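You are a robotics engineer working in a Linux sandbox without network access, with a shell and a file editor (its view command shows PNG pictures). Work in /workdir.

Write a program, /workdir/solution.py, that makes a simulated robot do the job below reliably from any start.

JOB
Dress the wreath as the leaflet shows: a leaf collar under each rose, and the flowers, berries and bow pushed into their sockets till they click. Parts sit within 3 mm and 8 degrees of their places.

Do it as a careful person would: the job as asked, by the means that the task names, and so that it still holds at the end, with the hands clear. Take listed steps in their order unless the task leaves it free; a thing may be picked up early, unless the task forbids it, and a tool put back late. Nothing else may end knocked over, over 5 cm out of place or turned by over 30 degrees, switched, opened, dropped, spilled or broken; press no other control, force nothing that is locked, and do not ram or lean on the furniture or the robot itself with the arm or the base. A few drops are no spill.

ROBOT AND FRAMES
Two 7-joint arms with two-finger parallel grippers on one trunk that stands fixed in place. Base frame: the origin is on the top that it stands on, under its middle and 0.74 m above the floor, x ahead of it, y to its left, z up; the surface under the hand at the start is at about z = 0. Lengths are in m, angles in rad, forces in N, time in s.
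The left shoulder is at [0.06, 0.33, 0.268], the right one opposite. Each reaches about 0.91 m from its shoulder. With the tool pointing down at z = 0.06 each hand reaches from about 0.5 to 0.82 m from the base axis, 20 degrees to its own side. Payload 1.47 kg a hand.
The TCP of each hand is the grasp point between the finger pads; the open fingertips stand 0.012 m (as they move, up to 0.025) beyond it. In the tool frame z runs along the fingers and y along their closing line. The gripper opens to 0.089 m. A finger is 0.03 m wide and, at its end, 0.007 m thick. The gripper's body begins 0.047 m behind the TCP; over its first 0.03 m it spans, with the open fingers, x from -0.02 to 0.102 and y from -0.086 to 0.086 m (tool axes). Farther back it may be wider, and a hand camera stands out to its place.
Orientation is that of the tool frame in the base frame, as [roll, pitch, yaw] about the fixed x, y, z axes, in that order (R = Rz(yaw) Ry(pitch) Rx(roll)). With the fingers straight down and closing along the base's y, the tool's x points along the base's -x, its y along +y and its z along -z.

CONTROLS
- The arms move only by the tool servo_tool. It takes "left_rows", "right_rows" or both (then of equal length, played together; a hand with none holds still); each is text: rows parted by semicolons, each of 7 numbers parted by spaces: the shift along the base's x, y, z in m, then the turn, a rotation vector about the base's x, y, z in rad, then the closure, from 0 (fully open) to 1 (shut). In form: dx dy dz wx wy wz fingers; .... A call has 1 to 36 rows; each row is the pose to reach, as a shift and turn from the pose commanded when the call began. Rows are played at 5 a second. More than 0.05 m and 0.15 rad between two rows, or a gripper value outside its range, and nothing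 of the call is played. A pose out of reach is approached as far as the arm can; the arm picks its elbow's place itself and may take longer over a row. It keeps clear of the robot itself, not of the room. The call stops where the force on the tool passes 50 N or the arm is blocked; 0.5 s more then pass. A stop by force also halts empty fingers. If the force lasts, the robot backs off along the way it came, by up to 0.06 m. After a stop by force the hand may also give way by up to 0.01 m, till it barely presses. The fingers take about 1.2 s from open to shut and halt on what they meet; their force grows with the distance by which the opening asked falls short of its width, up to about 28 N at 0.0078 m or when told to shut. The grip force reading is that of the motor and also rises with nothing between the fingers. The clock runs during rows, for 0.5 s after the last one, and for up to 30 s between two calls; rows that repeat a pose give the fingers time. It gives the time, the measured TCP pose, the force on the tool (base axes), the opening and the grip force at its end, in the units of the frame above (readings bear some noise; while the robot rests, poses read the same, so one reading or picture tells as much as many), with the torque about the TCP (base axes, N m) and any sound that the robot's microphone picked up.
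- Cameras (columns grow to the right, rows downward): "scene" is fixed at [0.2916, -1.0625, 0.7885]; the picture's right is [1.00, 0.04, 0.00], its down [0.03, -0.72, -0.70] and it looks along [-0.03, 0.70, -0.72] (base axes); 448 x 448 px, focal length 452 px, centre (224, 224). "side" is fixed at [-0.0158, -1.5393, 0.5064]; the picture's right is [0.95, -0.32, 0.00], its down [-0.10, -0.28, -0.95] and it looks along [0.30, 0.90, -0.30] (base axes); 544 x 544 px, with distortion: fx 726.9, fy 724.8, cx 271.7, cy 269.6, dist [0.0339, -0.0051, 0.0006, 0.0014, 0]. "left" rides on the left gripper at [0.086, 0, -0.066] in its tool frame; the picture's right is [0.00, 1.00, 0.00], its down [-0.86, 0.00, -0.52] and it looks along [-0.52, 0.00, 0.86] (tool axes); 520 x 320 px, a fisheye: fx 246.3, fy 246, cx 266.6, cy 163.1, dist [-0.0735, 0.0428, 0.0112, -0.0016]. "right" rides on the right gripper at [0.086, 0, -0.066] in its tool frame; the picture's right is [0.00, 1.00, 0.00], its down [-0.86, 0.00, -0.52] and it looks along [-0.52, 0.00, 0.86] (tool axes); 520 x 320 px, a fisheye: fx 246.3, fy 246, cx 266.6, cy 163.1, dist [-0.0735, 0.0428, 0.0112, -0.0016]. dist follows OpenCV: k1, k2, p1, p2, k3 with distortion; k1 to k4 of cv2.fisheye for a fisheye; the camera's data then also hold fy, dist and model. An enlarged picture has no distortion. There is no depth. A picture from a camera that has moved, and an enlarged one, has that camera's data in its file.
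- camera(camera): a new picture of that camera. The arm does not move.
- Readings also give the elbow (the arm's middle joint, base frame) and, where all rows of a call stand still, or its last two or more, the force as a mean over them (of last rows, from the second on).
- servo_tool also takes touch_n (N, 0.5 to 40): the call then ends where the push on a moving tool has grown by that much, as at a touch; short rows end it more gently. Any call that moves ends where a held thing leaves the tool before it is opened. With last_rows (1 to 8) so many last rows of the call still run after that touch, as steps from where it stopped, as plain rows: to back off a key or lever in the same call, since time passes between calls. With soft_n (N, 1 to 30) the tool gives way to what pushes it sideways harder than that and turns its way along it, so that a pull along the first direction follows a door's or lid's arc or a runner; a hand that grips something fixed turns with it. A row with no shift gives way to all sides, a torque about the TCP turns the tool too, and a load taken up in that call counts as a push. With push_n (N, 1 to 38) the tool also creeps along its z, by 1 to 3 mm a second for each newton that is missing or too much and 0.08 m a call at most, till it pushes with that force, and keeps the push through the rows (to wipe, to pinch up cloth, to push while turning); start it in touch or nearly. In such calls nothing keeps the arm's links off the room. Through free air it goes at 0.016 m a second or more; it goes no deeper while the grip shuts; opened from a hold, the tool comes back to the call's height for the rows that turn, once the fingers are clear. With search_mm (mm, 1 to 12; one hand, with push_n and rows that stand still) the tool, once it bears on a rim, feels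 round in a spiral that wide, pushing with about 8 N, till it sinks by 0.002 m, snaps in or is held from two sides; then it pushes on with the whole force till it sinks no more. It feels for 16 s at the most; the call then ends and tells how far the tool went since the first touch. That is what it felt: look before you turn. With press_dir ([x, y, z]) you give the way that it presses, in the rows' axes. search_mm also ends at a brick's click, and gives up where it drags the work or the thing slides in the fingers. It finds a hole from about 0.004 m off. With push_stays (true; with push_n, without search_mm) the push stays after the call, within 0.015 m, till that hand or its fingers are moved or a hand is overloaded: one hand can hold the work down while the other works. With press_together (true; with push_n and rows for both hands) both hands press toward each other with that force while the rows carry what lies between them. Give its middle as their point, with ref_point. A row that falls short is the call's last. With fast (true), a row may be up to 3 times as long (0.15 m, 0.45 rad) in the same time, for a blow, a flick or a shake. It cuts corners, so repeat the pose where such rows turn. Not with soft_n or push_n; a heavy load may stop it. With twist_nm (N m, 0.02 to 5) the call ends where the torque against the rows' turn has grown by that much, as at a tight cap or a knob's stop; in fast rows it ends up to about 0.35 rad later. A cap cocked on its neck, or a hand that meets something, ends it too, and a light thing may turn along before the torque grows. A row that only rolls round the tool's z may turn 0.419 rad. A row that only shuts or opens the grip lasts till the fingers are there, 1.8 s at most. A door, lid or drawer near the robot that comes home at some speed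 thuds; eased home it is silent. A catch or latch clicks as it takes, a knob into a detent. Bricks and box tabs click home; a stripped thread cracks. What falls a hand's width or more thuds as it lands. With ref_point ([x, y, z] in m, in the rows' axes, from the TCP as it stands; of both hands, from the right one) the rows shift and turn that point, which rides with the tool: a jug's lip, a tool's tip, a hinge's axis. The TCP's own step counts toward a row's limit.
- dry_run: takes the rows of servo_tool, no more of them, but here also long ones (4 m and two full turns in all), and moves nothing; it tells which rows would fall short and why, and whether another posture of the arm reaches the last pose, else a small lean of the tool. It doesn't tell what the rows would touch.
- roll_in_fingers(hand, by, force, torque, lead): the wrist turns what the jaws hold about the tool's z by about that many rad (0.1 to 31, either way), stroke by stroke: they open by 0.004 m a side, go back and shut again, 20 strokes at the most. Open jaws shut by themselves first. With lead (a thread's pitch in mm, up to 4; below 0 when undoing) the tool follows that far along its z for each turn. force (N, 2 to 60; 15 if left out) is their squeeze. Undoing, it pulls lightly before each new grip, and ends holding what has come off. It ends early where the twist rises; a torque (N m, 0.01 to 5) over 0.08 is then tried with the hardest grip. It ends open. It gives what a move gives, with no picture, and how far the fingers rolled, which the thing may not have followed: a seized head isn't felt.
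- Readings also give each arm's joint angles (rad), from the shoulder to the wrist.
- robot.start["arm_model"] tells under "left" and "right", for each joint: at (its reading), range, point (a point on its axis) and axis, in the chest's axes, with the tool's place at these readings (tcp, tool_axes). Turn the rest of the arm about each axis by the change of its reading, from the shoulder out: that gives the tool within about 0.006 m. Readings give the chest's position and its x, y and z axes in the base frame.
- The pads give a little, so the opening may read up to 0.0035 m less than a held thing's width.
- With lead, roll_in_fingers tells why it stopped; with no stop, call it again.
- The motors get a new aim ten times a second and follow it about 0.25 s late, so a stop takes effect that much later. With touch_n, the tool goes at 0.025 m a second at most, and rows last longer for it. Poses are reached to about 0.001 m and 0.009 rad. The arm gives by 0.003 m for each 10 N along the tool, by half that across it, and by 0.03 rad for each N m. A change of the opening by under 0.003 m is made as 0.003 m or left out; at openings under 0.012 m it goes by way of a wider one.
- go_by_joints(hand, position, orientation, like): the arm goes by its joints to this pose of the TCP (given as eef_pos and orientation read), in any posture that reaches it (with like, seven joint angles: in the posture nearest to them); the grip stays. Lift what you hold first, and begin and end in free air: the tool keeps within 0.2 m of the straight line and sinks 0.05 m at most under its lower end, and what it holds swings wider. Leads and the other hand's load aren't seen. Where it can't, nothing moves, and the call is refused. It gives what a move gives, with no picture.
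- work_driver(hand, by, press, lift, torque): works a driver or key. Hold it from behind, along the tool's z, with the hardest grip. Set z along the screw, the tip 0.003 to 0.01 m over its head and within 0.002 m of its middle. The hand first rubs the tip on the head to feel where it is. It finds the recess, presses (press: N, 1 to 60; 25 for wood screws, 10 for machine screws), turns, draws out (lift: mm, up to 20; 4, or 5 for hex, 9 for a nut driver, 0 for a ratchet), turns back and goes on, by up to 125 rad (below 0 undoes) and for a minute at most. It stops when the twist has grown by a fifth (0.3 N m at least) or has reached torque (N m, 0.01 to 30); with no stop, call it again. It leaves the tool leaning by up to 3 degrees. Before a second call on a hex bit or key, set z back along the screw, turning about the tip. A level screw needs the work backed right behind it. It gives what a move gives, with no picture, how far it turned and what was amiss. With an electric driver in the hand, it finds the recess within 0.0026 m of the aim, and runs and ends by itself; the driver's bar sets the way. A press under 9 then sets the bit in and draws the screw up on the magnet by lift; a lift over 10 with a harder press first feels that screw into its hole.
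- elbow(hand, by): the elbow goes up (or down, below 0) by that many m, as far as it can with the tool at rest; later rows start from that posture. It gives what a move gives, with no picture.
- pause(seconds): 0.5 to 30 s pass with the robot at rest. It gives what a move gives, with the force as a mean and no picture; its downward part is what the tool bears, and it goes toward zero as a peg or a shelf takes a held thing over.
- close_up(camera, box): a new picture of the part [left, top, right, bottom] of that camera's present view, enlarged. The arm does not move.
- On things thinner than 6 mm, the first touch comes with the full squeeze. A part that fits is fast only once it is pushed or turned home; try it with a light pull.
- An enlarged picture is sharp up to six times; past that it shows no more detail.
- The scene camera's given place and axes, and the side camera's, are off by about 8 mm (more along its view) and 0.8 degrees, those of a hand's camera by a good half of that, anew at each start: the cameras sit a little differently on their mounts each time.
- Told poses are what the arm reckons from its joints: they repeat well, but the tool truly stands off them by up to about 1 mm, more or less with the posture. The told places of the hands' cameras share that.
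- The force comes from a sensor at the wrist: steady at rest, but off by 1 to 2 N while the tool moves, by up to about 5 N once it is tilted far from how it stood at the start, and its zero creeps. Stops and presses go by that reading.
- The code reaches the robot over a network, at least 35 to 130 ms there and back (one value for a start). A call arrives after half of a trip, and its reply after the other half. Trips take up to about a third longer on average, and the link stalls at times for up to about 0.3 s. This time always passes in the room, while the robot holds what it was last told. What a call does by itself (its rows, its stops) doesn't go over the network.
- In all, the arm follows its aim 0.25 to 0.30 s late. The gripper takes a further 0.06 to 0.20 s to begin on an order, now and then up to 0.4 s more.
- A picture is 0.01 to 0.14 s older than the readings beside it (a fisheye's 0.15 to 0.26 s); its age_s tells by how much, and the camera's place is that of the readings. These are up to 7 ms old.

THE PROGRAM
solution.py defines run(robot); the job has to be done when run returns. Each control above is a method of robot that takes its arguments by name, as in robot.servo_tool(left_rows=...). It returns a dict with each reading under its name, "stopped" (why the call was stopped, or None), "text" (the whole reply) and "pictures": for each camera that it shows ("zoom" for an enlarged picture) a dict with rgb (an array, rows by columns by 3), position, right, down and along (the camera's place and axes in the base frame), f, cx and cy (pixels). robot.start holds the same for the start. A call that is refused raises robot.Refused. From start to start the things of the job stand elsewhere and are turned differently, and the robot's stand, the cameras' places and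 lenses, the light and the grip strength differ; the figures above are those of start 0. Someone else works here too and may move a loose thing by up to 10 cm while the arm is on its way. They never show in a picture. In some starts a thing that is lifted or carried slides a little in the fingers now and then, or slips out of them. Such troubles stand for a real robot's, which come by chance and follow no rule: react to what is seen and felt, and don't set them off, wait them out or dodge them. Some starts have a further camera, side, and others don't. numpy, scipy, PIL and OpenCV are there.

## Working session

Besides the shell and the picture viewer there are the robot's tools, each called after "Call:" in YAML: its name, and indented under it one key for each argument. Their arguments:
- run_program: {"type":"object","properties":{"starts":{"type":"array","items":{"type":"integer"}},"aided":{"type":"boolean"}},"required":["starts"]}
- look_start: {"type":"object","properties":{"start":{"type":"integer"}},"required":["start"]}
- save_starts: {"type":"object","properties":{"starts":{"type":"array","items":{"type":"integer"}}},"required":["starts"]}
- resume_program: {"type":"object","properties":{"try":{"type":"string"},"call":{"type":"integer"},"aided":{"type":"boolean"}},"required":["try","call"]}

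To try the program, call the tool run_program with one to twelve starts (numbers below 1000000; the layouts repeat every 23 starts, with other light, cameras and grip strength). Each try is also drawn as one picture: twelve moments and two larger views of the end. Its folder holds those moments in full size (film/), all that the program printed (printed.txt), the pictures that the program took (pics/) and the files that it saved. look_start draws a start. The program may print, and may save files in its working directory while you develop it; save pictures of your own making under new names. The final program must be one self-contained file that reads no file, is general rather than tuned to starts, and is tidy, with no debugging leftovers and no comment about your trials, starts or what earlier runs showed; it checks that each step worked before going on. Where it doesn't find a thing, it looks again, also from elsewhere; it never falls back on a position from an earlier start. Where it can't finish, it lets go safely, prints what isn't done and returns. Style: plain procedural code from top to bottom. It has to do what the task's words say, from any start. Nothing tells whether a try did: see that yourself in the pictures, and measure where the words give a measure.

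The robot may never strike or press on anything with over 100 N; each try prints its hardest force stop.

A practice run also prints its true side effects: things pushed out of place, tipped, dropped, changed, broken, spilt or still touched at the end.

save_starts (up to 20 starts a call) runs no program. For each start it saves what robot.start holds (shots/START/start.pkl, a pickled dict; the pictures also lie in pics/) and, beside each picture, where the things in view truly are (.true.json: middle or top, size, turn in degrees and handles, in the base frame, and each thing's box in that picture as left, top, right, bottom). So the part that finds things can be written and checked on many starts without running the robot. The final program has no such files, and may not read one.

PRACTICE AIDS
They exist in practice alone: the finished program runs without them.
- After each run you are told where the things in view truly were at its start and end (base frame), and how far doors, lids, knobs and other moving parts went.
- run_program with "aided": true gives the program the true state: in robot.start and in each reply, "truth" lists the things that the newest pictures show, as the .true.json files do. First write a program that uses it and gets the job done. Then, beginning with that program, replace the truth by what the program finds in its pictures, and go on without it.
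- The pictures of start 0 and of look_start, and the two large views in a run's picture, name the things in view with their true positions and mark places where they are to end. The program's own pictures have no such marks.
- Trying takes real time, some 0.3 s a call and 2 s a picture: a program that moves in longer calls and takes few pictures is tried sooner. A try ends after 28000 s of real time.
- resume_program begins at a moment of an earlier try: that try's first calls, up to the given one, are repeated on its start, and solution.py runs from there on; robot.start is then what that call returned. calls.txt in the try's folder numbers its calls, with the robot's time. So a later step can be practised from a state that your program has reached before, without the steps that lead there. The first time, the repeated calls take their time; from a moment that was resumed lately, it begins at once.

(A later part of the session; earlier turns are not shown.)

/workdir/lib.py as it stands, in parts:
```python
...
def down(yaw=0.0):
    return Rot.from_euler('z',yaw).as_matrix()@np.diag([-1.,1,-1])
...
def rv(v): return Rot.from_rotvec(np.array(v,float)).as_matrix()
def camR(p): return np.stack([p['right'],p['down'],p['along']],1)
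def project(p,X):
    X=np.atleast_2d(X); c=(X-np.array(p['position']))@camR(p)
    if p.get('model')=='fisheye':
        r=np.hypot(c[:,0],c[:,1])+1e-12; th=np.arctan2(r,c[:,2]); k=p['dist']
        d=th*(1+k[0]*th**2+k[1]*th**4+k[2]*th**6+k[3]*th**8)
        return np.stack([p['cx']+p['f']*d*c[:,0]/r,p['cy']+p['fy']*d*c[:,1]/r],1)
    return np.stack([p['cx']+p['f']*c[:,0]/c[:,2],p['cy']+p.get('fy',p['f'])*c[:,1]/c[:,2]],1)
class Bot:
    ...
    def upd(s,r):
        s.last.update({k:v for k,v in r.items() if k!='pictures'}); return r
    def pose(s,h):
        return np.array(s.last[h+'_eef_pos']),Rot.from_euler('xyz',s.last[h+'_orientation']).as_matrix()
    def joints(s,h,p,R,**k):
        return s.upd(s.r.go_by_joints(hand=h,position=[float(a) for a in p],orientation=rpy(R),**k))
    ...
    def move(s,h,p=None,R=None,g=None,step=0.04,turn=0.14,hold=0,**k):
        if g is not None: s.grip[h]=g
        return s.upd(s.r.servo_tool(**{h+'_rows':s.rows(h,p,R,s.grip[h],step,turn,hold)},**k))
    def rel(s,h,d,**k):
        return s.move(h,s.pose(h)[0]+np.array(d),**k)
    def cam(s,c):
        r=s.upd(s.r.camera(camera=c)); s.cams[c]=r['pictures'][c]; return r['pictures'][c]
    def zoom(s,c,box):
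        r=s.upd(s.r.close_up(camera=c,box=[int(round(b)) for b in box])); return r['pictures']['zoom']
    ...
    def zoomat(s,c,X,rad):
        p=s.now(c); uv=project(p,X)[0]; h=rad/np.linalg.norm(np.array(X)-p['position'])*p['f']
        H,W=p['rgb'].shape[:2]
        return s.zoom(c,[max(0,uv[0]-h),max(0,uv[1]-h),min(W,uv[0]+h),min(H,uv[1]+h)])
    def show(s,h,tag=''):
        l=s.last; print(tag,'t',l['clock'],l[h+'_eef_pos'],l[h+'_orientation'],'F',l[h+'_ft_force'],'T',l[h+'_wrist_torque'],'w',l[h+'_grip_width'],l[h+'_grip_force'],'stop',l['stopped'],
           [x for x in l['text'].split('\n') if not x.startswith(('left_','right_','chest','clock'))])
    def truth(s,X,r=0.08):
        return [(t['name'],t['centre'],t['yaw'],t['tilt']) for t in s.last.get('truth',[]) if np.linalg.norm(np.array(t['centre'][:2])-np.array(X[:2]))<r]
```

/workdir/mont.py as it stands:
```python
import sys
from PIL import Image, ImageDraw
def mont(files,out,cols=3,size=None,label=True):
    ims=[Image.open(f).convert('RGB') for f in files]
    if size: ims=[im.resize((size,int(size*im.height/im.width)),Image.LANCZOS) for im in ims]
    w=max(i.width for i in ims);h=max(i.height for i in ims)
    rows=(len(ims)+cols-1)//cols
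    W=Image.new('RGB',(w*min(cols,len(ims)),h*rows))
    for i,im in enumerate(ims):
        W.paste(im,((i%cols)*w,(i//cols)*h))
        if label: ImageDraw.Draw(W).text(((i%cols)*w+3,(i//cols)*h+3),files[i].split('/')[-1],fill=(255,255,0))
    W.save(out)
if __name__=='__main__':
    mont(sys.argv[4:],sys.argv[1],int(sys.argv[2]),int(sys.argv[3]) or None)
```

View /workdir/v/m.png

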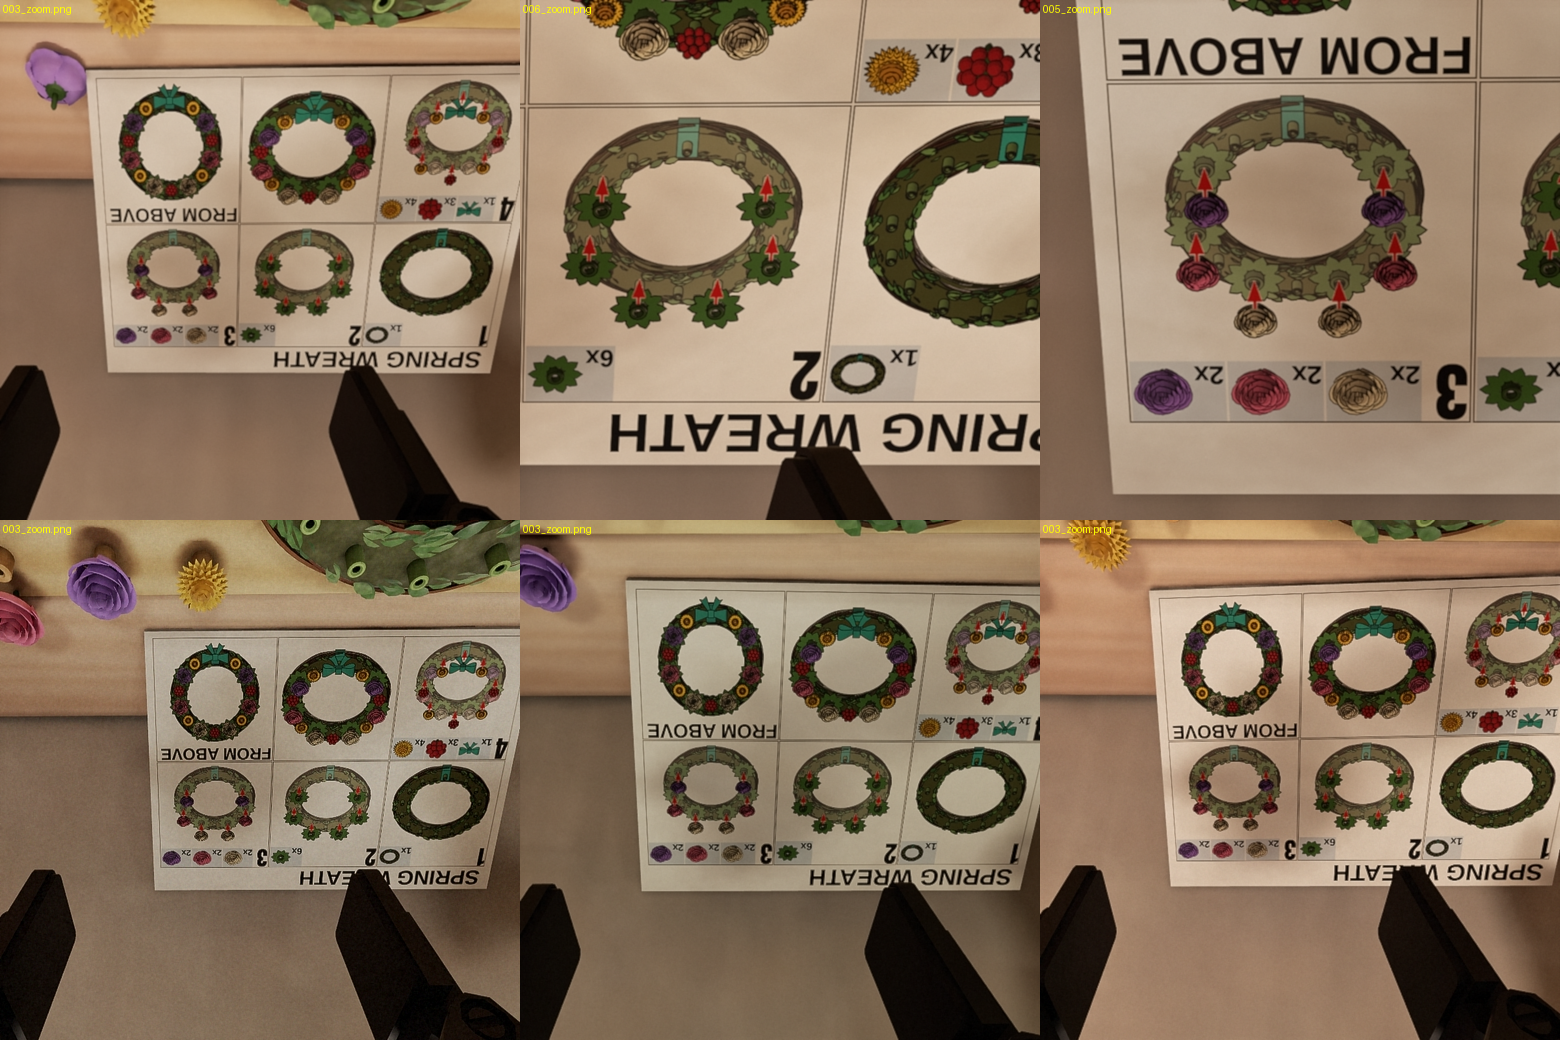

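```bash
cd /workdir && cat >> lib.py <<'E'
def fk(m,q,chest=np.array([0,0,0.268]),full=False):
    R=np.eye(3); t=np.zeros(3); ax=[]; pt=[]
    for a,p,d in zip(np.array(m['axis']),np.array(m['point']),np.array(q)-np.array(m['at'])):
        a=a/np.linalg.norm(a); ax.append(R@a); pt.append(R@p+t+chest)
        Q=rv(a*d); t=R@(p-Q@p)+t; R=R@Q
    P=R@np.array(m['tcp'])+t+chest; T=R@np.array(m['tool_axes']).T
    return (P,T,np.array(ax),np.array(pt)) if full else (P,T)
def ik(m,P,R,q0,rest=None,it=150):
    q=np.array(q0,float); lim=np.array(m['range'])
    for i in range(it):
        p,T,ax,pt=fk(m,q,full=True)
        e=np.r_[P-p,0.3*Rot.from_matrix(R@T.T).as_rotvec()]
        J=np.vstack([np.cross(ax,p-pt).T,0.3*ax.T])
        Ji=J.T@np.linalg.inv(J@J.T+1e-4*np.eye(6))
        dq=Ji@e
        if rest is not None and i<it-20:
            g=np.zeros(7); g[2]=-q[2]; g[4]=-0.3*q[4]; dq+=(np.eye(7)-Ji@J)@g*0.3
        q=np.clip(q+dq*min(1,0.3/(abs(dq).max()+1e-9)),lim[:,0],lim[:,1])
    return q,np.linalg.norm(e)
E
python3 - <<'E'
import sys; sys.path.insert(0,'/workdir')
from lib import *
d=pickle.load(open('/workdir/shots/0/start.pkl','rb'))
for h in('left','right'):
    m=d['arm_model'][h]
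    P,T,ax,pt=fk(m,np.zeros(7),full=True); print(h,P,'\n',T,'\n',np.c_[ax,pt])
    for X in ([.215,-.26,.06],[.33,-.375,.06],[.445,-.26,.06],[.33,-.145,.06],[.14,.17,.02],[.5,.23,.02],[.57,.225,.02],[.15,-.444,.03],[.5,-.72,.03]):
        az=np.arctan2(X[1]-pt[0][1],X[0]-pt[0][0]); s=ax[0][2]
        q,e=ik(m,np.array(X),down(az+np.pi),[az*s,0,0,1,0,1,0],rest=1); print(X,q.round(2),round(e,4))
E
```

```text
left [-0.0409  0.33    1.1504] 
 [[-1.     -0.0002 -0.    ]
 [ 0.0002 -1.     -0.    ]
 [-0.     -0.      1.    ]] 
 [[ 0.      0.     -1.      0.06    0.33    0.268 ]
 [ 0.      1.      0.      0.06    0.33    0.268 ]
 [-0.      0.     -1.      0.06    0.33    0.561 ]
 [ 0.0001  1.      0.      0.1125  0.33    0.561 ]
 [-0.     -0.0001 -1.      0.035   0.33    0.9036]
 [ 0.0002  1.      0.      0.035   0.33    0.9036]
 [ 0.      0.     -1.     -0.0409  0.33    1.0006]]
[0.215, -0.26, 0.06] [ 1.31  0.66 -0.    1.6  -0.    0.88 -0.  ] 0.0
[0.33, -0.375, 0.06] [ 1.21  1.39 -0.    0.31  0.    1.43 -0.  ] 0.0303
[0.445, -0.26, 0.06] [ 0.99  1.07 -0.    0.89 -0.    1.19 -0.  ] 0.0
[0.33, -0.145, 0.06] [ 1.05  0.47 -0.    1.92 -0.    0.75 -0.  ] 0.0
[0.14, 0.17, 0.02] [ 1.11 -0.62 -0.    3.16  0.    0.49 -0.  ] 0.0787
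[0.5, 0.23, 0.02] [ 0.22  0.32 -0.    2.32 -0.    0.5  -0.  ] 0.0
[0.57, 0.225, 0.02] [ 0.2   0.49 -0.    2.04 -0.    0.61 -0.  ] 0.0
[0.15, -0.444, 0.03] [ 1.46  1.43 -0.    0.31  0.    1.37 -0.  ] 0.0509
[0.5, -0.72, 0.03] [ 1.17  1.38 -0.    0.45  0.    1.05 -0.  ] 0.3654
right [-0.041  -0.33    1.1503] 
 [[-1.      0.0002 -0.0001]
 [-0.0002 -1.      0.    ]
 [-0.0001  0.      1.    ]] 
 [[ 0.      0.      1.      0.06   -0.33    0.268 ]
 [-0.      1.      0.      0.06   -0.33    0.268 ]
 [ 0.      0.      1.      0.06   -0.33    0.561 ]
 [-0.0001  1.     -0.      0.1125 -0.33    0.561 ]
 [ 0.      0.      1.      0.035  -0.33    0.9034]
 [-0.0002  1.     -0.      0.035  -0.33    0.9034]
 [-0.0001  0.      1.     -0.041  -0.33    1.0005]]
[0.215, -0.26, 0.06] [ 0.42 -1.03  0.    3.16  0.    0.89 -0.  ] 0.0763
[0.33, -0.375, 0.06] [-0.17 -0.32  0.    2.93 -0.    0.53 -0.  ] 0.0
[0.445, -0.26, 0.06] [ 0.18  0.06 -0.    2.53 -0.    0.55 -0.  ] 0.0
[0.33, -0.145, 0.06] [ 0.6  -0.13  0.    2.75 -0.    0.52 -0.  ] 0.0
[0.14, 0.17, 0.02] [ 1.41  0.45 -0.    2.1  -0.    0.59  0.  ] 0.0
[0.5, 0.23, 0.02] [ 0.9   1.18 -0.    0.8  -0.    1.16 -0.  ] 0.0
[0.57, 0.225, 0.02] [ 0.83  1.36  0.    0.46 -0.    1.3   0.  ] 0.0287
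[0.15, -0.444, 0.03] [-0.9  -2.02  0.    3.16  0.    1.71 -0.  ] 0.1812
[0.5, -0.72, 0.03] [-0.73  0.65 -0.    1.73 -0.    0.77 -0.  ] 0.0
```

```bash
cd /workdir && cat > solution.py <<'E'
import sys; sys.path.insert(0,'/workdir')
from lib import *
def run(robot):
    b=Bot(robot); M=robot.start['arm_model']; out=[]
    def go(h,P,R):
        m=M[h]; sh=np.array(m['point'][0]); az=np.arctan2(P[1]-sh[1],P[0]-sh[0]); s=m['axis'][0][2]
        best=None
        for q7 in(-2,0,2):
            q,e=ik(m,np.array(P),R,[az*s,0,0,1.5,0,1,q7],rest=1)
            if best is None or e<best[1]-1e-4: best=(q,e)
        b.joints(h,P,R,like=[float(a) for a in best[0]]); print(best[0],b.last[h+'_joint angles'])
    c=np.array([.33,-.26,0.04])
    b.cam('right')
    go('left',[.35,.25,.25],down(np.pi))
    for h in('right','left'):
        for yaw,tilt,d in [(180,0,.2),(120,0,.2),(60,0,.2),(240,0,.2),(300,0,.2),(180,30,.22),(120,30,.18),(240,30,.18),(180,0,.12)]:
            R=down(np.radians(yaw-(60 if h=='left' else 0)))@rv([0,np.radians(tilt),0])
            P=c-R[:,2]*d if tilt==0 else c+[0,0,d+.1]-R@[.086,0,-.066]
            try: go(h,P,R)
            except robot.Refused as e: print('refused',e); continue
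            b.upd(robot.pause(seconds=.5)); b.show(h)
            z=b.zoom(h,[110,0,420,310]); out.append((h,b.pose(h),z,b.last[h+'_joint angles']))
        if h=='right':
            go('right',[.36,-.26,.15],down(np.pi))
            for P,yaw in [([.215,-.26,.06],90),([.215,-.26,.06],-90),([.215,-.26,.06],180),([.23,-.31,.06],120),([.145,-.444,.035],130),([.19,-.44,.035],130)]:
                p0,R0=b.pose('right'); w=Rot.from_matrix(down(np.radians(yaw))@R0.T).as_rotvec()
                r=robot.dry_run(right_rows=' '.join('%.4f'%a for a in[*(np.array(P)-p0),*w,0])); print(P,yaw,{k:v for k,v in r.items()})
            go('right',[.2,-.65,.3],down(2))
    pickle.dump(out,open('views.pkl','wb'))
E
```

```text
(no output)
```

Call:
run_program:
  starts: [0]

```text
start 0: the program ran to its end; ended at 81 s after 62 calls; force stops 0; side effects: none; picture: runs/005_start0/film.png
truly, at the start (base frame, m): leaf collar middle [0.22, 0.04, 0.016], turned -90.0 degrees; leaf collar middle [0.144, 0.173, 0.014], turned -56.0 degrees; leaf collar middle [0.389, 0.013, 0.016], turned 155.0 degrees; leaf collar middle [0.398, 0.168, 0.016], turned 100.0 degrees; leaf collar middle [0.507, 0.034, 0.016], turned -110.0 degrees; leaf collar middle [0.499, 0.148, 0.016], turned -7.0 degrees; yellow mum middle [0.19, -0.07, 0.031], turned -90.0 degrees; purple rose middle [0.553, -0.488, 0.023], turned 54.0 degrees; berry pick middle [0.407, -0.44, 0.031], turned -81.0 degrees; pink rose middle [0.403, -0.65, 0.032], turned 120.0 degrees; yellow mum middle [0.47, -0.07, 0.031], turned -90.0 degrees; cream rose middle [0.482, -0.717, 0.023], turned 105.0 degrees; berry pick middle [0.309, -0.575, 0.031], turned -82.0 degrees; cream rose middle [0.38,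 -0.57, 0.034], turned -90.0 degrees; yellow mum middle [0.206, -0.454, 0.029], turned -78.0 degrees; pink rose middle [0.396, -0.504, 0.032], turned -104.0 degrees
truly, at the end (base frame, m): leaf collar middle [0.22, 0.04, 0.016], turned -90.0 degrees; leaf collar middle [0.144, 0.173, 0.014], turned -56.0 degrees; leaf collar middle [0.389, 0.013, 0.016], turned 155.0 degrees; leaf collar middle [0.398, 0.168, 0.016], turned 100.0 degrees; leaf collar middle [0.507, 0.034, 0.016], turned -110.0 degrees; leaf collar middle [0.499, 0.148, 0.016], turned -7.0 degrees; yellow mum middle [0.19, -0.07, 0.031], turned -90.0 degrees; purple rose middle [0.553, -0.488, 0.023], turned 54.0 degrees; berry pick middle [0.407, -0.44, 0.031], turned -81.0 degrees; pink rose middle [0.403, -0.65, 0.032], turned 120.0 degrees; yellow mum middle [0.47, -0.07, 0.031], turned -90.0 degrees; cream rose middle [0.482, -0.717, 0.023], turned 105.0 degrees; berry pick middle [0.309, -0.575, 0.031], turned -82.0 degrees; cream rose middle [0.38, -0.57, 0.034], turned -90.0 degrees; yellow mum middle [0.206, -0.454, 0.029], turned -78.0 degrees; pink rose middle [0.396, -0.504, 0.032], turned -104.0 degrees
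ad; another posture of the arm reaches the last pose)', 'pictures': {}}
[0.19, -0.44, 0.035] 130 {'stopped': None, 'text': 'right hand would fall short: row 1 (row 1: joint 2, 4 at its end (1 is at the shoulder); short by 0.012 m and 0.035 rad; another posture of the arm reaches the last pose)', 'right hand would fall short': 'row 1 (row 1: joint 2, 4 at its end (1 is at the shoulder); short by 0.012 m and 0.035 rad; another posture of the arm reaches the last pose)', 'pictures': {}}
[-1.1585 -0.4416  0.      2.2593 -0.      1.324  -0.0169] [-1.169, -0.438, 0.007, 2.257, 0.005, 1.328, -0.017]
[ 1.1415  0.6664 -0.      1.0674 -0.0001  1.4079  0.0944] [1.131, 0.667, 0.014, 1.065, -0.007, 1.412, 0.093]
 t 51.2 [0.3308, -0.2593, 0.2402] [3.14, 0.002, -1.05] F [-0.5, -0.5, 0.2] T [0.07, -0.07, 0.0] w 0.0888 0.1 stop None []
[ 1.1416  0.6662 -0.      1.0677 -0.0001  1.4078 -0.9527] [1.114, 0.667, 0.047, 1.066, -0.031, 1.412, -0.944]
 t 54.6 [0.3302, -0.2592, 0.2401] [3.14, 0.003, -2.098] F [-0.4, -0.5, 0.0] T [0.08, -0.06, 0.0] w 0.0888 0.1 stop None []
[ 1.1416  0.6657 -0.      1.0684 -0.0001  1.4075 -1.9999] [1.115, 0.668, 0.045, 1.065, -0.031, 1.41, -1.988]
 t 58.0 [0.3303, -0.2599, 0.24] [3.14, 0.002, 3.141] F [-0.2, -0.4, -0.2] T [0.06, -0.03, 0.0] w 0.0888 0.0 stop None []
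[ 1.1414  0.6661 -0.      1.0677 -0.0001  1.4078  1.1415] [1.145, 0.663, -0.005, 1.073, 0.0, 1.405, 1.141]
 t 64.5 [0.3301, -0.2596, 0.2402] [3.142, -0.003, 0.0] F [-0.2, -0.3, -0.1] T [0.04, -0.03, 0.01] w 0.0888 0.0 stop None []
[ 1.1414  0.6657 -0.      1.0684 -0.0001  1.4075  2.1887] [1.164, 0.665, -0.038, 1.068, 0.021, 1.407, 2.182]
 t 68.0 [0.3301, -0.2602, 0.2399] [3.14, -0.002, 1.047] F [-0.2, -0.2, -0.1] T [0.04, -0.03, 0.01] w 0.0888 0.1 stop None []
[ 1.1655  0.1218 -0.0083  2.0084 -0.1147  0.4932  0.1971] [1.112, 0.119, 0.047, 2.012, -0.124, 0.49, 0.199]
 t 72.4 [0.3092, -0.2239, 0.2601] [3.14, -0.525, -1.049] F [-0.1, 0.0, 0.1] T [-0.01, -0.01, 0.0] w 0.0888 0.1 stop None []
[ 0.8854  0.3821  0.0737  1.6753  0.5648  0.9343 -1.4509] [0.833, 0.38, 0.138, 1.682, 0.538, 0.918, -1.435]
 t 76.4 [0.3504, -0.2238, 0.2201] [-3.14, -0.524, -2.091] F [-0.6, 0.9, 0.4] T [-0.09, -0.08, 0.07] w 0.0888 0.0 stop None []
refused it found no way there; nothing moved
[ 1.1415  0.6852 -0.      1.265  -0.0001  1.1914  0.0944] [1.143, 0.684, -0.002, 1.265, 0.002, 1.192, 0.096]
 t 80.7 [0.3298, -0.2602, 0.1601] [3.14, 0.0, -1.045] F [-0.4, -0.2, 0.1] T [0.04, -0.05, 0.0] w 0.0888 0.0 stop None []
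```

```bash
cd /workdir; grep -v '^ t ' runs/005_start0/printed.txt | head -20 | cut -c1-260; python3 mont.py v/m.png 4 400 $(ls runs/005_start0/pics/*zoom.png | head -12)
```

```text
[ 0.2689 -0.6058 -0.      2.5191  0.      1.2284  0.269 ] [0.255, -0.609, 0.014, 2.522, 0.007, 1.227, 0.262]
[ 0.2535 -0.6894  0.      2.5989 -0.      1.2321  0.2536] [0.243, -0.691, 0.01, 2.601, 0.007, 1.23, 0.248]
[ 0.2536 -0.6893  0.      2.5988 -0.      1.2321  1.3008] [0.227, -0.691, 0.024, 2.601, 0.014, 1.23, 1.288]
[ 0.2535 -0.6892  0.      2.5988 -0.      1.2321  2.348 ] [0.244, -0.689, 0.009, 2.601, 0.002, 1.232, 2.344]
[ 0.2534 -0.6894  0.      2.5989 -0.      1.2322 -0.7937] [0.257, -0.689, -0.002, 2.601, 0.0, 1.23, -0.792]
[ 0.2534 -0.6893  0.      2.5989 -0.      1.2321 -1.841 ] [0.283, -0.691, -0.024, 2.601, -0.014, 1.23, -1.829]
[ 0.4137 -1.4455  0.0755  2.9985 -0.1565  1.1147  0.4765] [0.398, -1.442, 0.087, 2.995, -0.138, 1.114, 0.464]
[ 0.7265 -0.6349  0.0752  2.6722 -0.481   1.2833  2.0123] [0.677, -0.639, 0.115, 2.674, -0.457, 1.271, 1.988]
[-0.1436 -1.04   -0.1293  2.9246  0.4303  1.1241 -1.4286] [-0.131, -1.045, -0.138, 2.925, 0.421, 1.121, -1.419]
[ 0.2536 -0.6004  0.      2.7811 -0.      0.961   0.2536] [0.258, -0.599, 0.0, 2.78, -0.005, 0.962, 0.26]
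[ 0.2291 -0.4559  0.      2.714  -0.      0.8835  0.2292] [0.246, -0.456, -0.016, 2.712, -0.012, 0.887, 0.239]
[0.215, -0.26, 0.06] 90 {'stopped': None, 'text': 'every row is in reach', 'every row is in reach': '', 'pictures': {}}
[0.215, -0.26, 0.06] -90 {'stopped': None, 'text': 'every row is in reach', 'every row is in reach': '', 'pictures': {}}
[0.215, -0.26, 0.06] 180 {'stopped': None, 'text': 'every row is in reach', 'every row is in reach': '', 'pictures': {}}
[0.23, -0.31, 0.06] 120 {'stopped': None, 'text': 'every row is in reach', 'every row is in reach': '', 'pictures': {}}
[0.145, -0.444, 0.035] 130 {'stopped': None, 'text': 'right hand would fall short: row 1 (row 1: joint 2, 4 at its end (1 is at the shoulder); short by 0.088 m and 0.244 rad; another posture of the arm reaches the last pose)', 'right hand would fall short': 'r
[0.19, -0.44, 0.035] 130 {'stopped': None, 'text': 'right hand would fall short: row 1 (row 1: joint 2, 4 at its end (1 is at the shoulder); short by 0.012 m and 0.035 rad; another posture of the arm reaches the last pose)', 'right hand would fall short': 'row
[-1.1585 -0.4416  0.      2.2593 -0.      1.324  -0.0169] [-1.169, -0.438, 0.007, 2.257, 0.005, 1.328, -0.017]
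[ 1.1415  0.6664 -0.      1.0674 -0.0001  1.4079  0.0944] [1.131, 0.667, 0.014, 1.065, -0.007, 1.412, 0.093]
[ 1.1416  0.6662 -0.      1.0677 -0.0001  1.4078 -0.9527] [1.114, 0.667, 0.047, 1.066, -0.031, 1.412, -0.944]
```

View /workdir/v/m.png

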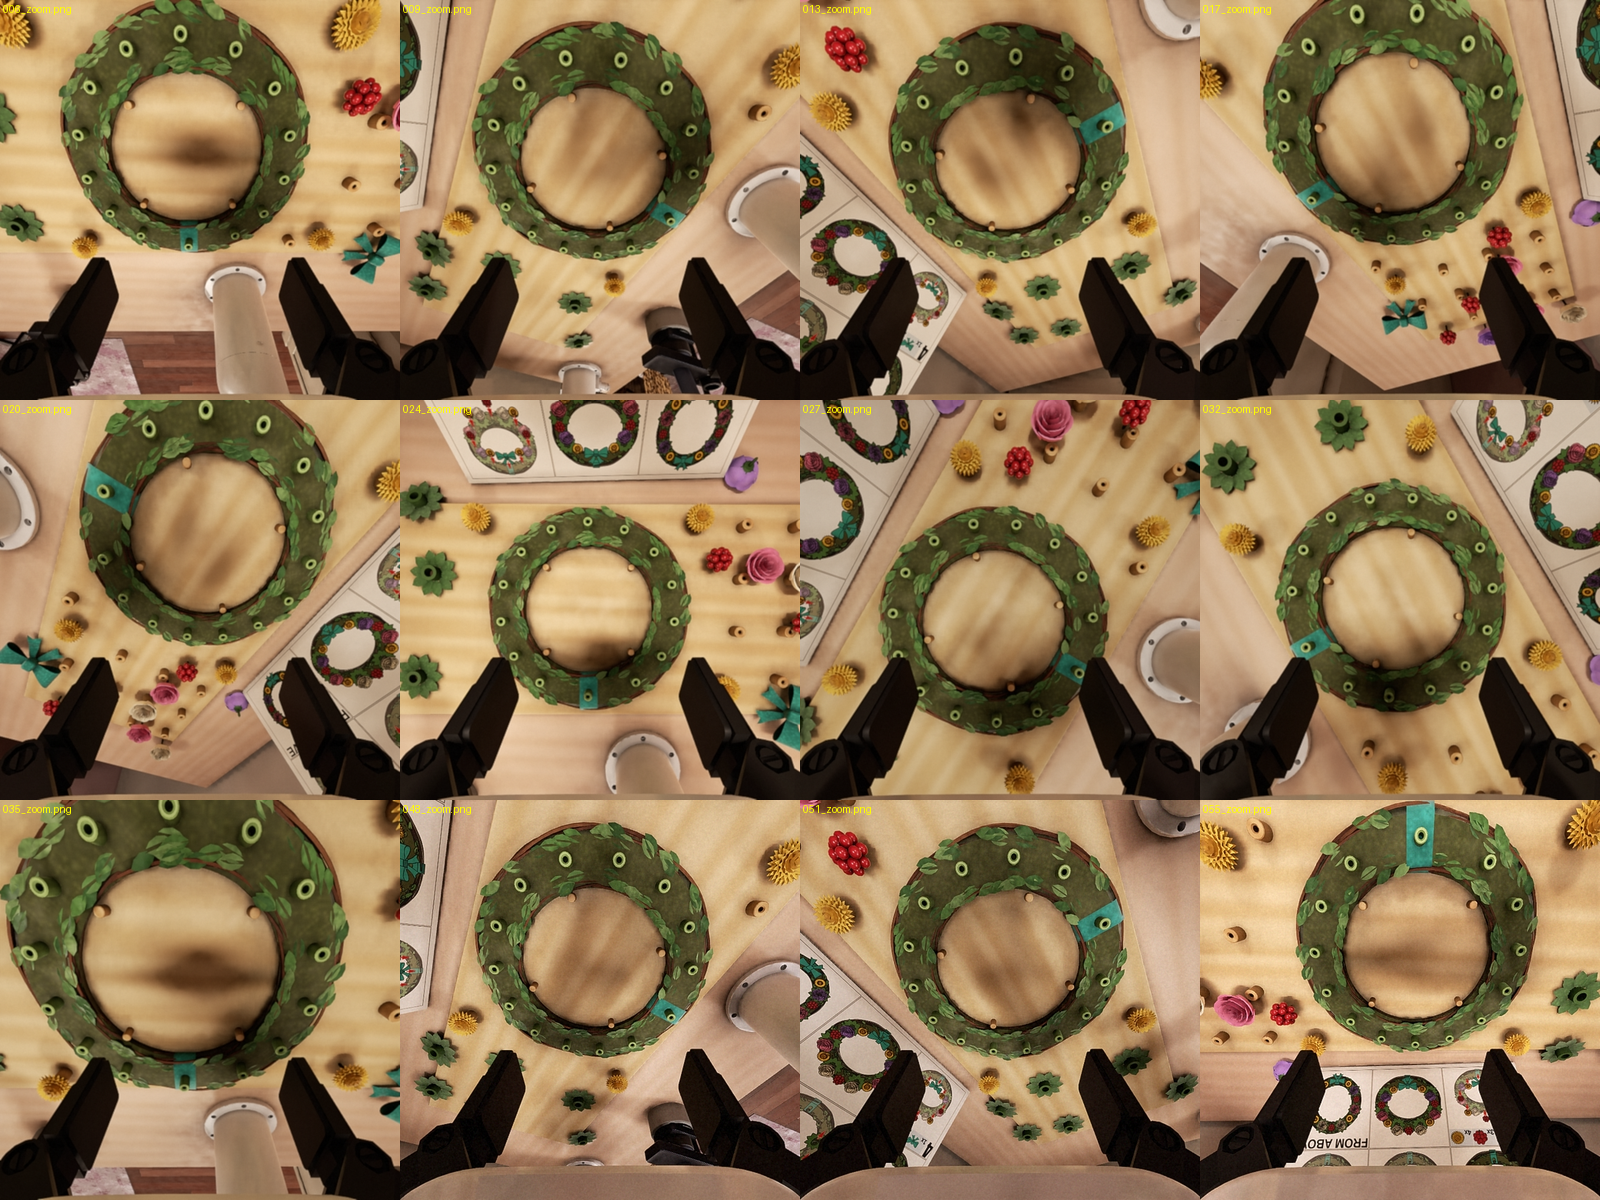

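```bash
cd /workdir && cat >> lib.py <<'E'
def fixed(p,d):
    C=camR(p); u,_,vt=np.linalg.svd(C); C=u@vt; q=dict(p); C2=C@rv(d[3:6])
    q.update(position=np.array(p['position'])+C@d[:3],right=C2[:,0],down=C2[:,1],along=C2[:,2]); return q
def ortho(p,c,half,res,U=np.array([1.,0,0]),V=np.array([0,1.,0]),img=None):
    n=int(round(half/res)); g=np.arange(-n,n+1)*res
    X=np.array(c)+g[None,:,None]*U+g[:,None,None]*V
    uv=project(p,X.reshape(-1,3)).reshape(2*n+1,2*n+1,2).astype(np.float32)-0.5
    return cv2.remap(p['rgb'] if img is None else img,uv[...,0],uv[...,1],cv2.INTER_LINEAR),g
def ray(p,uv):
    uv=np.atleast_2d(uv); d=np.c_[(uv[:,0]-p['cx'])/p['f'],(uv[:,1]-p['cy'])/p['f'],np.ones(len(uv))]@camR(p).T
    return d/np.linalg.norm(d,axis=1)[:,None]
def onz(p,uv,z):
    d=ray(p,uv); return np.array(p['position'])+d*((z-p['position'][2])/d[:,2])[:,None]
E
cat > cal0.py <<'E'
from lib import *
from scipy.optimize import least_squares
import sys
V=pickle.load(open(sys.argv[1],'rb'))
res=0.0004
g=np.arange(-20,21)*res; rr=np.hypot(*np.meshgrid(g,g))
T=cv2.GaussianBlur(((rr>.003)&(rr<.0058)).astype(np.float32)-0.5*(rr<.0028).astype(np.float32),(0,0),1.5)
def find(p,X,w):
    o,gg=ortho(p,X,w+.008,res); G=o[...,1].astype(np.float32)
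    if G.min()==0 and (G==0).mean()>.05: return None
    s=cv2.matchTemplate(G,T,cv2.TM_CCOEFF_NORMED); _,mx,_,(i,j)=cv2.minMaxLoc(s)
    if mx<.6 or not(0<i<s.shape[1]-1 and 0<j<s.shape[0]-1): return None
    sub=lambda a,b,c:(a-c)/2/(a-2*b+c)
    return X+[gg[i+20]+res*sub(*s[j,i-1:i+2]),gg[j+20]+res*sub(*s[j-1:j+2,i]),0]
for hand in('right','left'):
    P=[v[2] for v in V if v[0]==hand]
    x=np.r_[np.zeros(6),.33,-.26,.045,.115,0]
    def S(x):
        a=np.pi+x[10]+np.arange(14)*2*np.pi/14; return np.c_[x[6]+x[9]*np.cos(a),x[7]+x[9]*np.sin(a),np.full(14,x[8])]
    for w in(.014,.005,.003):
        obs=[]
        for n,p in enumerate(P):
            q=fixed(p,x[:6])
            for k,X in enumerate(S(x)):
                Y=find(q,X,w)
                if Y is not None: obs.append((n,k,project(q,Y)[0]))
        def f(x):
            Q=[project(fixed(p,x[:6]),S(x)) for p in P]
            return np.r_[np.concatenate([Q[n][k]-uv for n,k,uv in obs]),x[:3]/.004*.3,x[3:6]/.008*.3]
        r=least_squares(f,x,loss='soft_l1',f_scale=.5); x=r.x; e=f(x)[:-6].reshape(-1,2)
        print(hand,len(obs),x,'rms',e.std(),np.median(abs(e)))
    o=np.array([(n,k) for n,k,_ in obs])
    print('per view',[e[o[:,0]==n].mean(0).round(2).tolist() for n in range(len(P))])
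    print('sd',np.sqrt(np.diag(np.linalg.inv(r.jac.T@r.jac)))*.3*1000)
    # per-socket offsets
    for k in range(14):
        D=[onz(fixed(P[n],x[:6]),uv,x[8])[0]-S(x)[k] for n,kk,uv in obs if kk==k]
        print(k,(np.median(D,0)[:2]*1000).round(2),end=' ')
    print(); np.save(f'cal_{hand}.npy',x)
E
python3 cal0.py runs/005_start0/views.pkl
```

```text
right 39 [ 0.0013  0.0007 -0.0041  0.0023  0.0065 -0.0038  0.3279 -0.2466  0.0455  0.1254  0.0952] rms 0.75224584126353 0.3223522406233599
right 53 [ 0.0003  0.0005 -0.0039  0.0017  0.0097 -0.0032  0.33   -0.2468  0.0452  0.1259  0.0787] rms 1.3014780154350667 0.5275741790772059
right 50 [ 0.      0.0004 -0.0035  0.0015  0.0106 -0.0022  0.3304 -0.2468  0.0455  0.1256  0.0753] rms 1.2375419374238779 0.5840749416143751
per view [[-0.21, 0.24], [0.24, 0.31], [-0.01, 0.72], [-0.42, -0.3], [0.33, -0.07], [-0.15, 0.1], [-0.46, 0.33], [-0.17, -0.36], [0.28, 0.65]]
sd [0.5205 0.4862 0.8847 1.4757 1.7599 2.0375 0.1509 0.1325 0.5947 0.6171 2.3482]
numpy/_core/fromnumeric.py:3860: RuntimeWarning: Mean of empty slice.
  return _methods._mean(a, axis=axis, dtype=dtype,
numpy/_core/_methods.py:144: RuntimeWarning: invalid value encountered in scalar divide
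  ret = ret.dtype.type(ret / rcount)
Traceback (most recent call last):
  File "/workdir/cal0.py", line 38, in <module>
    print(k,(np.median(D,0)[:2]*1000).round(2),end=' ')
             ~~~~~~~~~~~~~~^^^^
IndexError: invalid index to scalar variable.
```

```bash
cd /workdir && python3 - <<'E'
from lib import *
V=pickle.load(open('runs/005_start0/views.pkl','rb'))
o=[ortho(V[i][2],[.33,-.25,.045],.18,.0005)[0] for i in(0,5)]
cv2.imwrite('v/m.png',np.hstack(o)[...,::-1])
E
```

```text
(no output)
```

View /workdir/v/m.png

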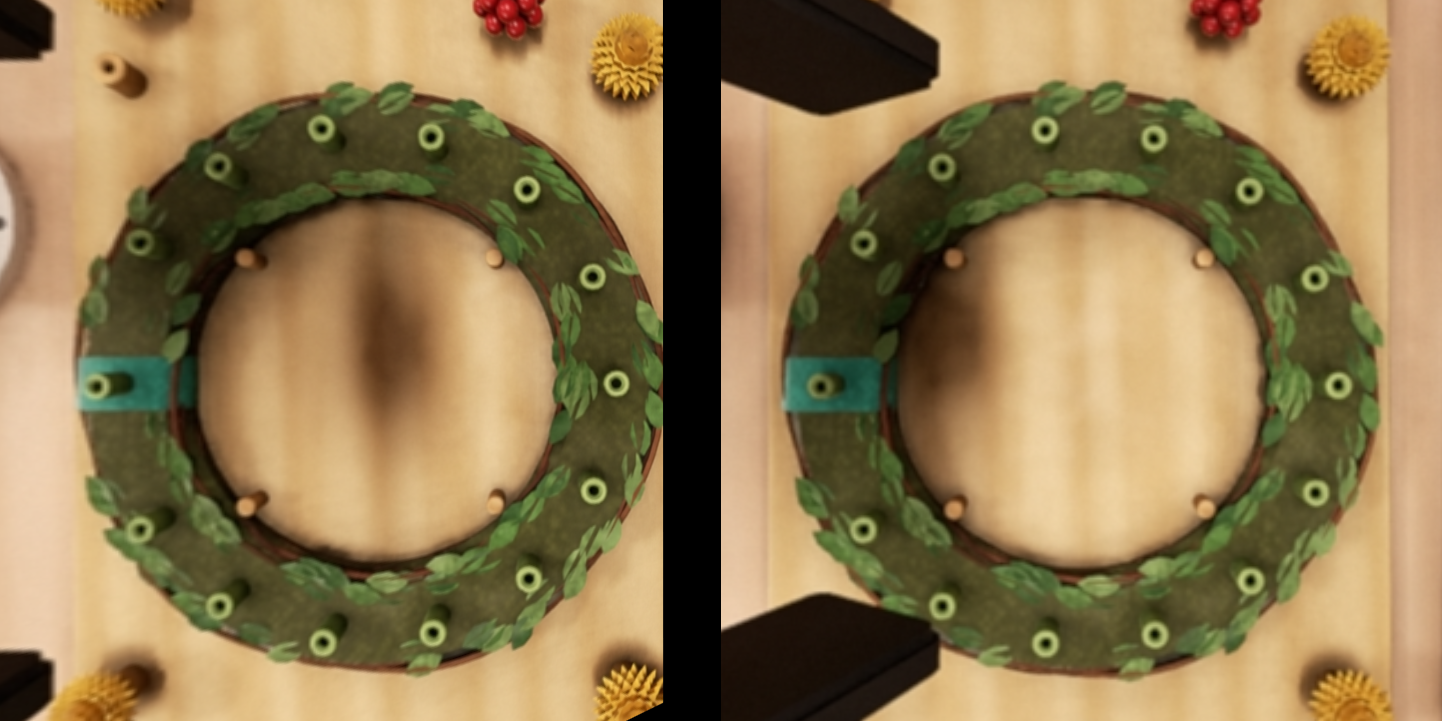

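```bash
cd /workdir && sed -i 's/x=np.r_\[np.zeros(6),.33,-.26,.045,.115,0\]/x=np.r_[np.zeros(6),.33,-.24,.045,.128,0,np.radians(33)]/; s/a=np.pi+x\[10\]+np.arange(14)\*2\*np.pi\/14;/a=np.pi+x[10]+np.r_[0,np.linspace(x[11],2*np.pi-x[11],13)];/' cal0.py && python3 cal0.py runs/005_start0/views.pkl
```

```text
right 112 [ 0.0012  0.0008 -0.0025  0.0026  0.0067 -0.0034  0.3291 -0.2403  0.046   0.1302  0.0017  0.5844] rms 0.16994829404905448 0.12239477435582558
right 115 [ 0.0013  0.0009 -0.0024  0.0028  0.0065 -0.0035  0.3291 -0.2403  0.046   0.1302  0.0018  0.5843] rms 0.17126237535463137 0.12291896624607546
right 115 [ 0.0013  0.0009 -0.0024  0.0028  0.0065 -0.0035  0.3291 -0.2403  0.046   0.1302  0.0018  0.5843] rms 0.17120442985209733 0.12271054908096346
per view [[-0.1, -0.15], [-0.09, 0.09], [0.14, -0.02], [-0.09, -0.02], [0.07, 0.12], [-0.03, 0.02], [0.01, -0.14], [-0.01, 0.09], [0.1, -0.01]]
sd [0.1671 0.1941 0.2784 0.5794 0.5691 0.847  0.0404 0.0441 0.2031 0.2    0.8723 0.4836]
0 [-0.24  0.2 ] 1 [-0.06  0.17] 2 [0.01 0.04] 3 [0.08 0.01] 4 [0.06 0.  ] 5 [ 0.12 -0.01] 6 [0.03 0.04] 7 [ 0.03 -0.09] 8 [-0.15 -0.11] 9 [-0.04 -0.13] 10 [-0.07 -0.06] 11 [-0.04 -0.06] 12 [-0.13  0.03] 13 [-0.11  0.1 ] 
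left 105 [ 0.0007  0.003  -0.0068  0.0024 -0.0025  0.0126  0.3313 -0.2397  0.0465  0.13   -0.0033  0.5833] rms 0.16539179625220707 0.09416359946655461
left 105 [ 0.0007  0.003  -0.0068  0.0024 -0.0026  0.0127  0.3314 -0.2397  0.0464  0.1301 -0.0033  0.5832] rms 0.165664707225595 0.09564516791739663
left 106 [ 0.0007  0.003  -0.0068  0.0024 -0.0026  0.0126  0.3313 -0.2397  0.0464  0.1301 -0.0033  0.5832] rms 0.1664011195446112 0.09669691240490863
per view [[-0.04, 0.06], [-0.09, -0.04], [0.09, -0.04], [0.1, 0.2], [-0.01, -0.15], [0.04, -0.09], [-0.12, 0.09], [-0.02, -0.07]]
sd [0.1762 0.214  0.3358 0.5959 0.6307 0.9743 0.0491 0.0469 0.2553 0.2355 1.0275 0.4936]
0 [-0.06  0.07] 1 [ 0.16 -0.04] 2 [0.03 0.  ] 3 [-0.02  0.03] 4 [-0.04  0.02] 5 [-0.06 -0.03] 6 [ 0.06 -0.02] 7 [0.1  0.02] 8 [-0.04 -0.04] 9 [0.01 0.01] 10 [ 0.07 -0.03] 11 [-0.14 -0.02] 12 [-0.14  0.11] 13 [0.01 0.17] 
```

```bash
cd /workdir
cat >> lib.py <<'E'
def natural(b,h,P,R):
    m=b.r.start['arm_model'][h] if 'arm_model' in b.r.start else pickle.load(open('/workdir/shots/0/start.pkl','rb'))['arm_model'][h]
    sh=np.array(m['point'][0]); az=np.arctan2(P[1]-sh[1],P[0]-sh[0]); s=m['axis'][0][2]; best=None
    for q7 in(0,-2,2):
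        q,e=ik(m,np.array(P),R,[az*s,0,0,1.5,0,1,q7],rest=1,it=60)
        if best is None or e<best[1]-1e-4: best=(q,e)
        if e<1e-4: break
    return [float(a) for a in best[0]]
def go(b,h,P,R): return b.joints(h,P,R,like=natural(b,h,P,R))
MOUNT=np.array([[0,1,0],[-.856,0,-.517],[-.517,0,.856]]).T
def sock(k,c=(.3291,-.2403)):
    a=np.pi+np.r_[0,np.linspace(.5838,2*np.pi-.5838,13)][k]; return np.array([c[0]+.13*np.cos(a),c[1]+.13*np.sin(a),.046]),a
E
cat > solution.py <<'E'
import sys; sys.path.insert(0,'/workdir')
from lib import *
def run(robot):
    b=Bot(robot); out=[]
    ST=np.array([.40,-.08,.20])
    RL=down(-np.pi/2)@rv([0,-np.radians(50),0])
    campos=ST+[0,.2,0.01]
    go(b,'left',[.4,.2,.3],down(-np.pi/2))
    go(b,'left',campos-RL@[.086,0,-.066],RL); b.show('left'); print(RL@MOUNT)
    for name,X,zt,k in[('pink',[.403,-.65],.009+.016,4),('berry',[.309,-.575],.009+.016,7),('mum',[.206,-.454],.009+.016,5)]:
        X=np.array(X)-[.0009,.0003]
        R=down(np.radians(180 if name!='berry' else 90))
        go(b,'right',[*X,.16],R)
        b.move('right',[*X,.09],R,g=.25,hold=2)
        b.zoomat('right',[*X,.035],.04)
        b.move('right',[*X,zt+.023],R,hold=1); b.show('right','down')
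        b.move('right',g=1,hold=2); b.show('right','grip'); print(b.truth(X,.03))
        b.zoomat('right',[*X,.035],.04); print(b.truth(X,.03))
        b.rel('right',[0,0,.1]); b.show('right','lift')
        go(b,'right',ST,down(np.pi))
        for yaw in(180,90):
            b.move('right',ST,down(np.radians(yaw)),hold=2)
            out.append((name,b.pose('right'),b.zoomat('left',ST-[0,0,.015],.045))); print(b.truth(ST,.03))
        S,a=sock(k); R=down(a+np.pi/2)
        go(b,'right',S+[0,0,.1],R)
        b.move('right',S+[0,0,.045],R,hold=2); b.zoomat('right',S+[0,0,.01],.04)
        b.move('right',S+[0,0,.015],R,step=.002,touch_n=3); b.show('right','touch');b.zoomat('right',S+[0,0,.01],.04); print(b.truth(S,.03))
        for i in range(8):
            b.rel('right',[0,0,-.002],step=.001,touch_n=12,hold=2); b.show('right','push')
            if 'click' in b.last['text'] or b.last['right_ft_force'][2]>20: break
        b.move('right',g=.25,hold=2); b.show('right','open'); b.rel('right',[0,0,.1]); b.zoomat('right',S+[0,0,.01],.04); print(b.truth(S,.03))
    pickle.dump(out,open('views.pkl','wb'))
E
```

```text
(no output)
```

Call:
run_program:
  starts: [0]
  aided: true

```text
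start 0: the program ran to its end; ended at 126 s after 84 calls; force stops 0; side effects: none; picture: runs/006_start0/film.png
truly, at the start (base frame, m): leaf collar middle [0.22, 0.04, 0.016], turned -90.0 degrees; leaf collar middle [0.144, 0.173, 0.014], turned -56.0 degrees; leaf collar middle [0.389, 0.013, 0.016], turned 155.0 degrees; leaf collar middle [0.398, 0.168, 0.016], turned 100.0 degrees; leaf collar middle [0.507, 0.034, 0.016], turned -110.0 degrees; leaf collar middle [0.499, 0.148, 0.016], turned -7.0 degrees; yellow mum middle [0.19, -0.07, 0.031], turned -90.0 degrees; purple rose middle [0.553, -0.488, 0.023], turned 54.0 degrees; berry pick middle [0.407, -0.44, 0.031], turned -81.0 degrees; pink rose middle [0.403, -0.65, 0.032], turned 120.0 degrees; yellow mum middle [0.47, -0.07, 0.031], turned -90.0 degrees; cream rose middle [0.482, -0.717, 0.023], turned 105.0 degrees; berry pick middle [0.309, -0.575, 0.031], turned -82.0 degrees; cream rose middle [0.38, -0.57, 0.034], turned -90.0 degrees; yellow mum middle [0.206, -0.454, 0.029], turned -78.0 degrees; pink rose middle [0.396, -0.504, 0.032], turned -104.0 degrees
truly, at the end (base frame, m): leaf collar middle [0.22, 0.04, 0.016], turned -90.0 degrees; leaf collar middle [0.144, 0.173, 0.014], turned -56.0 degrees; leaf collar middle [0.389, 0.013, 0.016], turned 155.0 degrees; leaf collar middle [0.398, 0.168, 0.016], turned 100.0 degrees; leaf collar middle [0.507, 0.034, 0.016], turned -110.0 degrees; leaf collar middle [0.499, 0.148, 0.016], turned -7.0 degrees; yellow mum middle [0.19, -0.07, 0.031], turned -90.0 degrees; purple rose middle [0.553, -0.488, 0.023], turned 54.0 degrees; berry pick middle [0.407, -0.44, 0.031], turned -81.0 degrees; pink rose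 middle [0.365, -0.366, 0.054], turned -43.0 degrees; yellow mum middle [0.47, -0.07, 0.031], turned -90.0 degrees; cream rose middle [0.482, -0.717, 0.023], turned 105.0 degrees; berry pick middle [0.459, -0.242, 0.054], turned -75.0 degrees; cream rose middle [0.38, -0.57, 0.034], turned -88.0 degrees; yellow mum middle [0.413, -0.34, 0.052], turned 145.0 degrees; pink rose middle [0.396, -0.504, 0.032], turned -104.0 degrees
of: [4.189, -3.491]"]
[('yellow mum', [0.4, -0.078, 0.181], -77.0, 1)]
[('yellow mum', [0.4, -0.08, 0.181], -167.0, 1)]
touch t 108.9 [0.4137, -0.3394, 0.084] [-3.138, -0.003, -2.423] F [-0.1, 0.1, 0.3] T [0.0, -0.03, 0.0] w 0.0396 27.8 stop stopped in row 6 (right hand): the force on the tool changed by as much as was asked; the commanded pose now lies on the row's line, as far along as the tool got ["right joints allow a turn about the tool's z of: [0.698, -5.585]", "stopped in row 6 (right hand): the force on the tool changed by as much as was asked; the commanded pose now lies on the row's line, as far along as the tool got"]
[('yellow mum', [0.413, -0.34, 0.066], 145.0, 1)]
push t 110.6 [0.4144, -0.339, 0.0818] [-3.138, -0.003, -2.423] F [0.4, 0.1, 0.3] T [0.03, 0.0, 0.0] w 0.0396 26.7 stop None ["right joints allow a turn about the tool's z of: [0.698, -5.585]"]
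push t 112.3 [0.4144, -0.339, 0.08] [-3.138, -0.003, -2.423] F [-0.1, -0.2, 0.1] T [0.04, -0.04, 0.01] w 0.0396 27.0 stop None ["right joints allow a turn about the tool's z of: [0.698, -5.585]"]
push t 114.0 [0.4136, -0.3389, 0.0779] [-3.138, -0.001, -2.423] F [0.9, -0.2, 0.5] T [0.07, -0.04, 0.01] w 0.0396 26.8 stop None ["right joints allow a turn about the tool's z of: [0.698, -5.585]"]
push t 115.6 [0.4137, -0.339, 0.0755] [-3.138, -0.003, -2.423] F [0.2, -0.2, 0.1] T [0.03, -0.04, 0.01] w 0.0396 27.3 stop None ["right joints allow a turn about the tool's z of: [0.698, -5.411]"]
push t 117.2 [0.4138, -0.3389, 0.0744] [-3.138, -0.003, -2.423] F [0.0, 0.1, 0.1] T [-0.01, -0.01, 0.0] w 0.0396 27.3 stop None ["right joints allow a turn about the tool's z of: [0.698, -5.411]"]
push t 118.8 [0.414, -0.339, 0.0721] [-3.138, -0.003, -2.423] F [0.1, 0.0, 0.2] T [0.0, 0.0, 0.01] w 0.0396 27.1 stop None ["right joints allow a turn about the tool's z of: [0.698, -5.411]"]
push t 120.4 [0.4142, -0.3388, 0.0708] [-3.138, -0.003, -2.423] F [0.1, -0.1, 1.9] T [0.03, 0.03, 0.0] w 0.0396 27.0 stop None ["right joints allow a turn about the tool's z of: [0.698, -5.411]"]
push t 122.1 [0.4144, -0.3388, 0.0705] [-3.14, -0.003, -2.423] F [-0.8, 0.2, 4.8] T [0.03, 0.08, 0.01] w 0.0396 26.5 stop None ["right joints allow a turn about the tool's z of: [0.698, -5.411]"]
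open t 124.3 [0.4143, -0.3388, 0.0708] [-3.138, -0.003, -2.423] F [-0.2, 0.2, 0.0] T [-0.03, -0.03, 0.0] w 0.0664 0.0 stop None ["right joints allow a turn about the tool's z of: [0.698, -5.411]"]
[('yellow mum', [0.413, -0.34, 0.052], 145.0, 0)]
```

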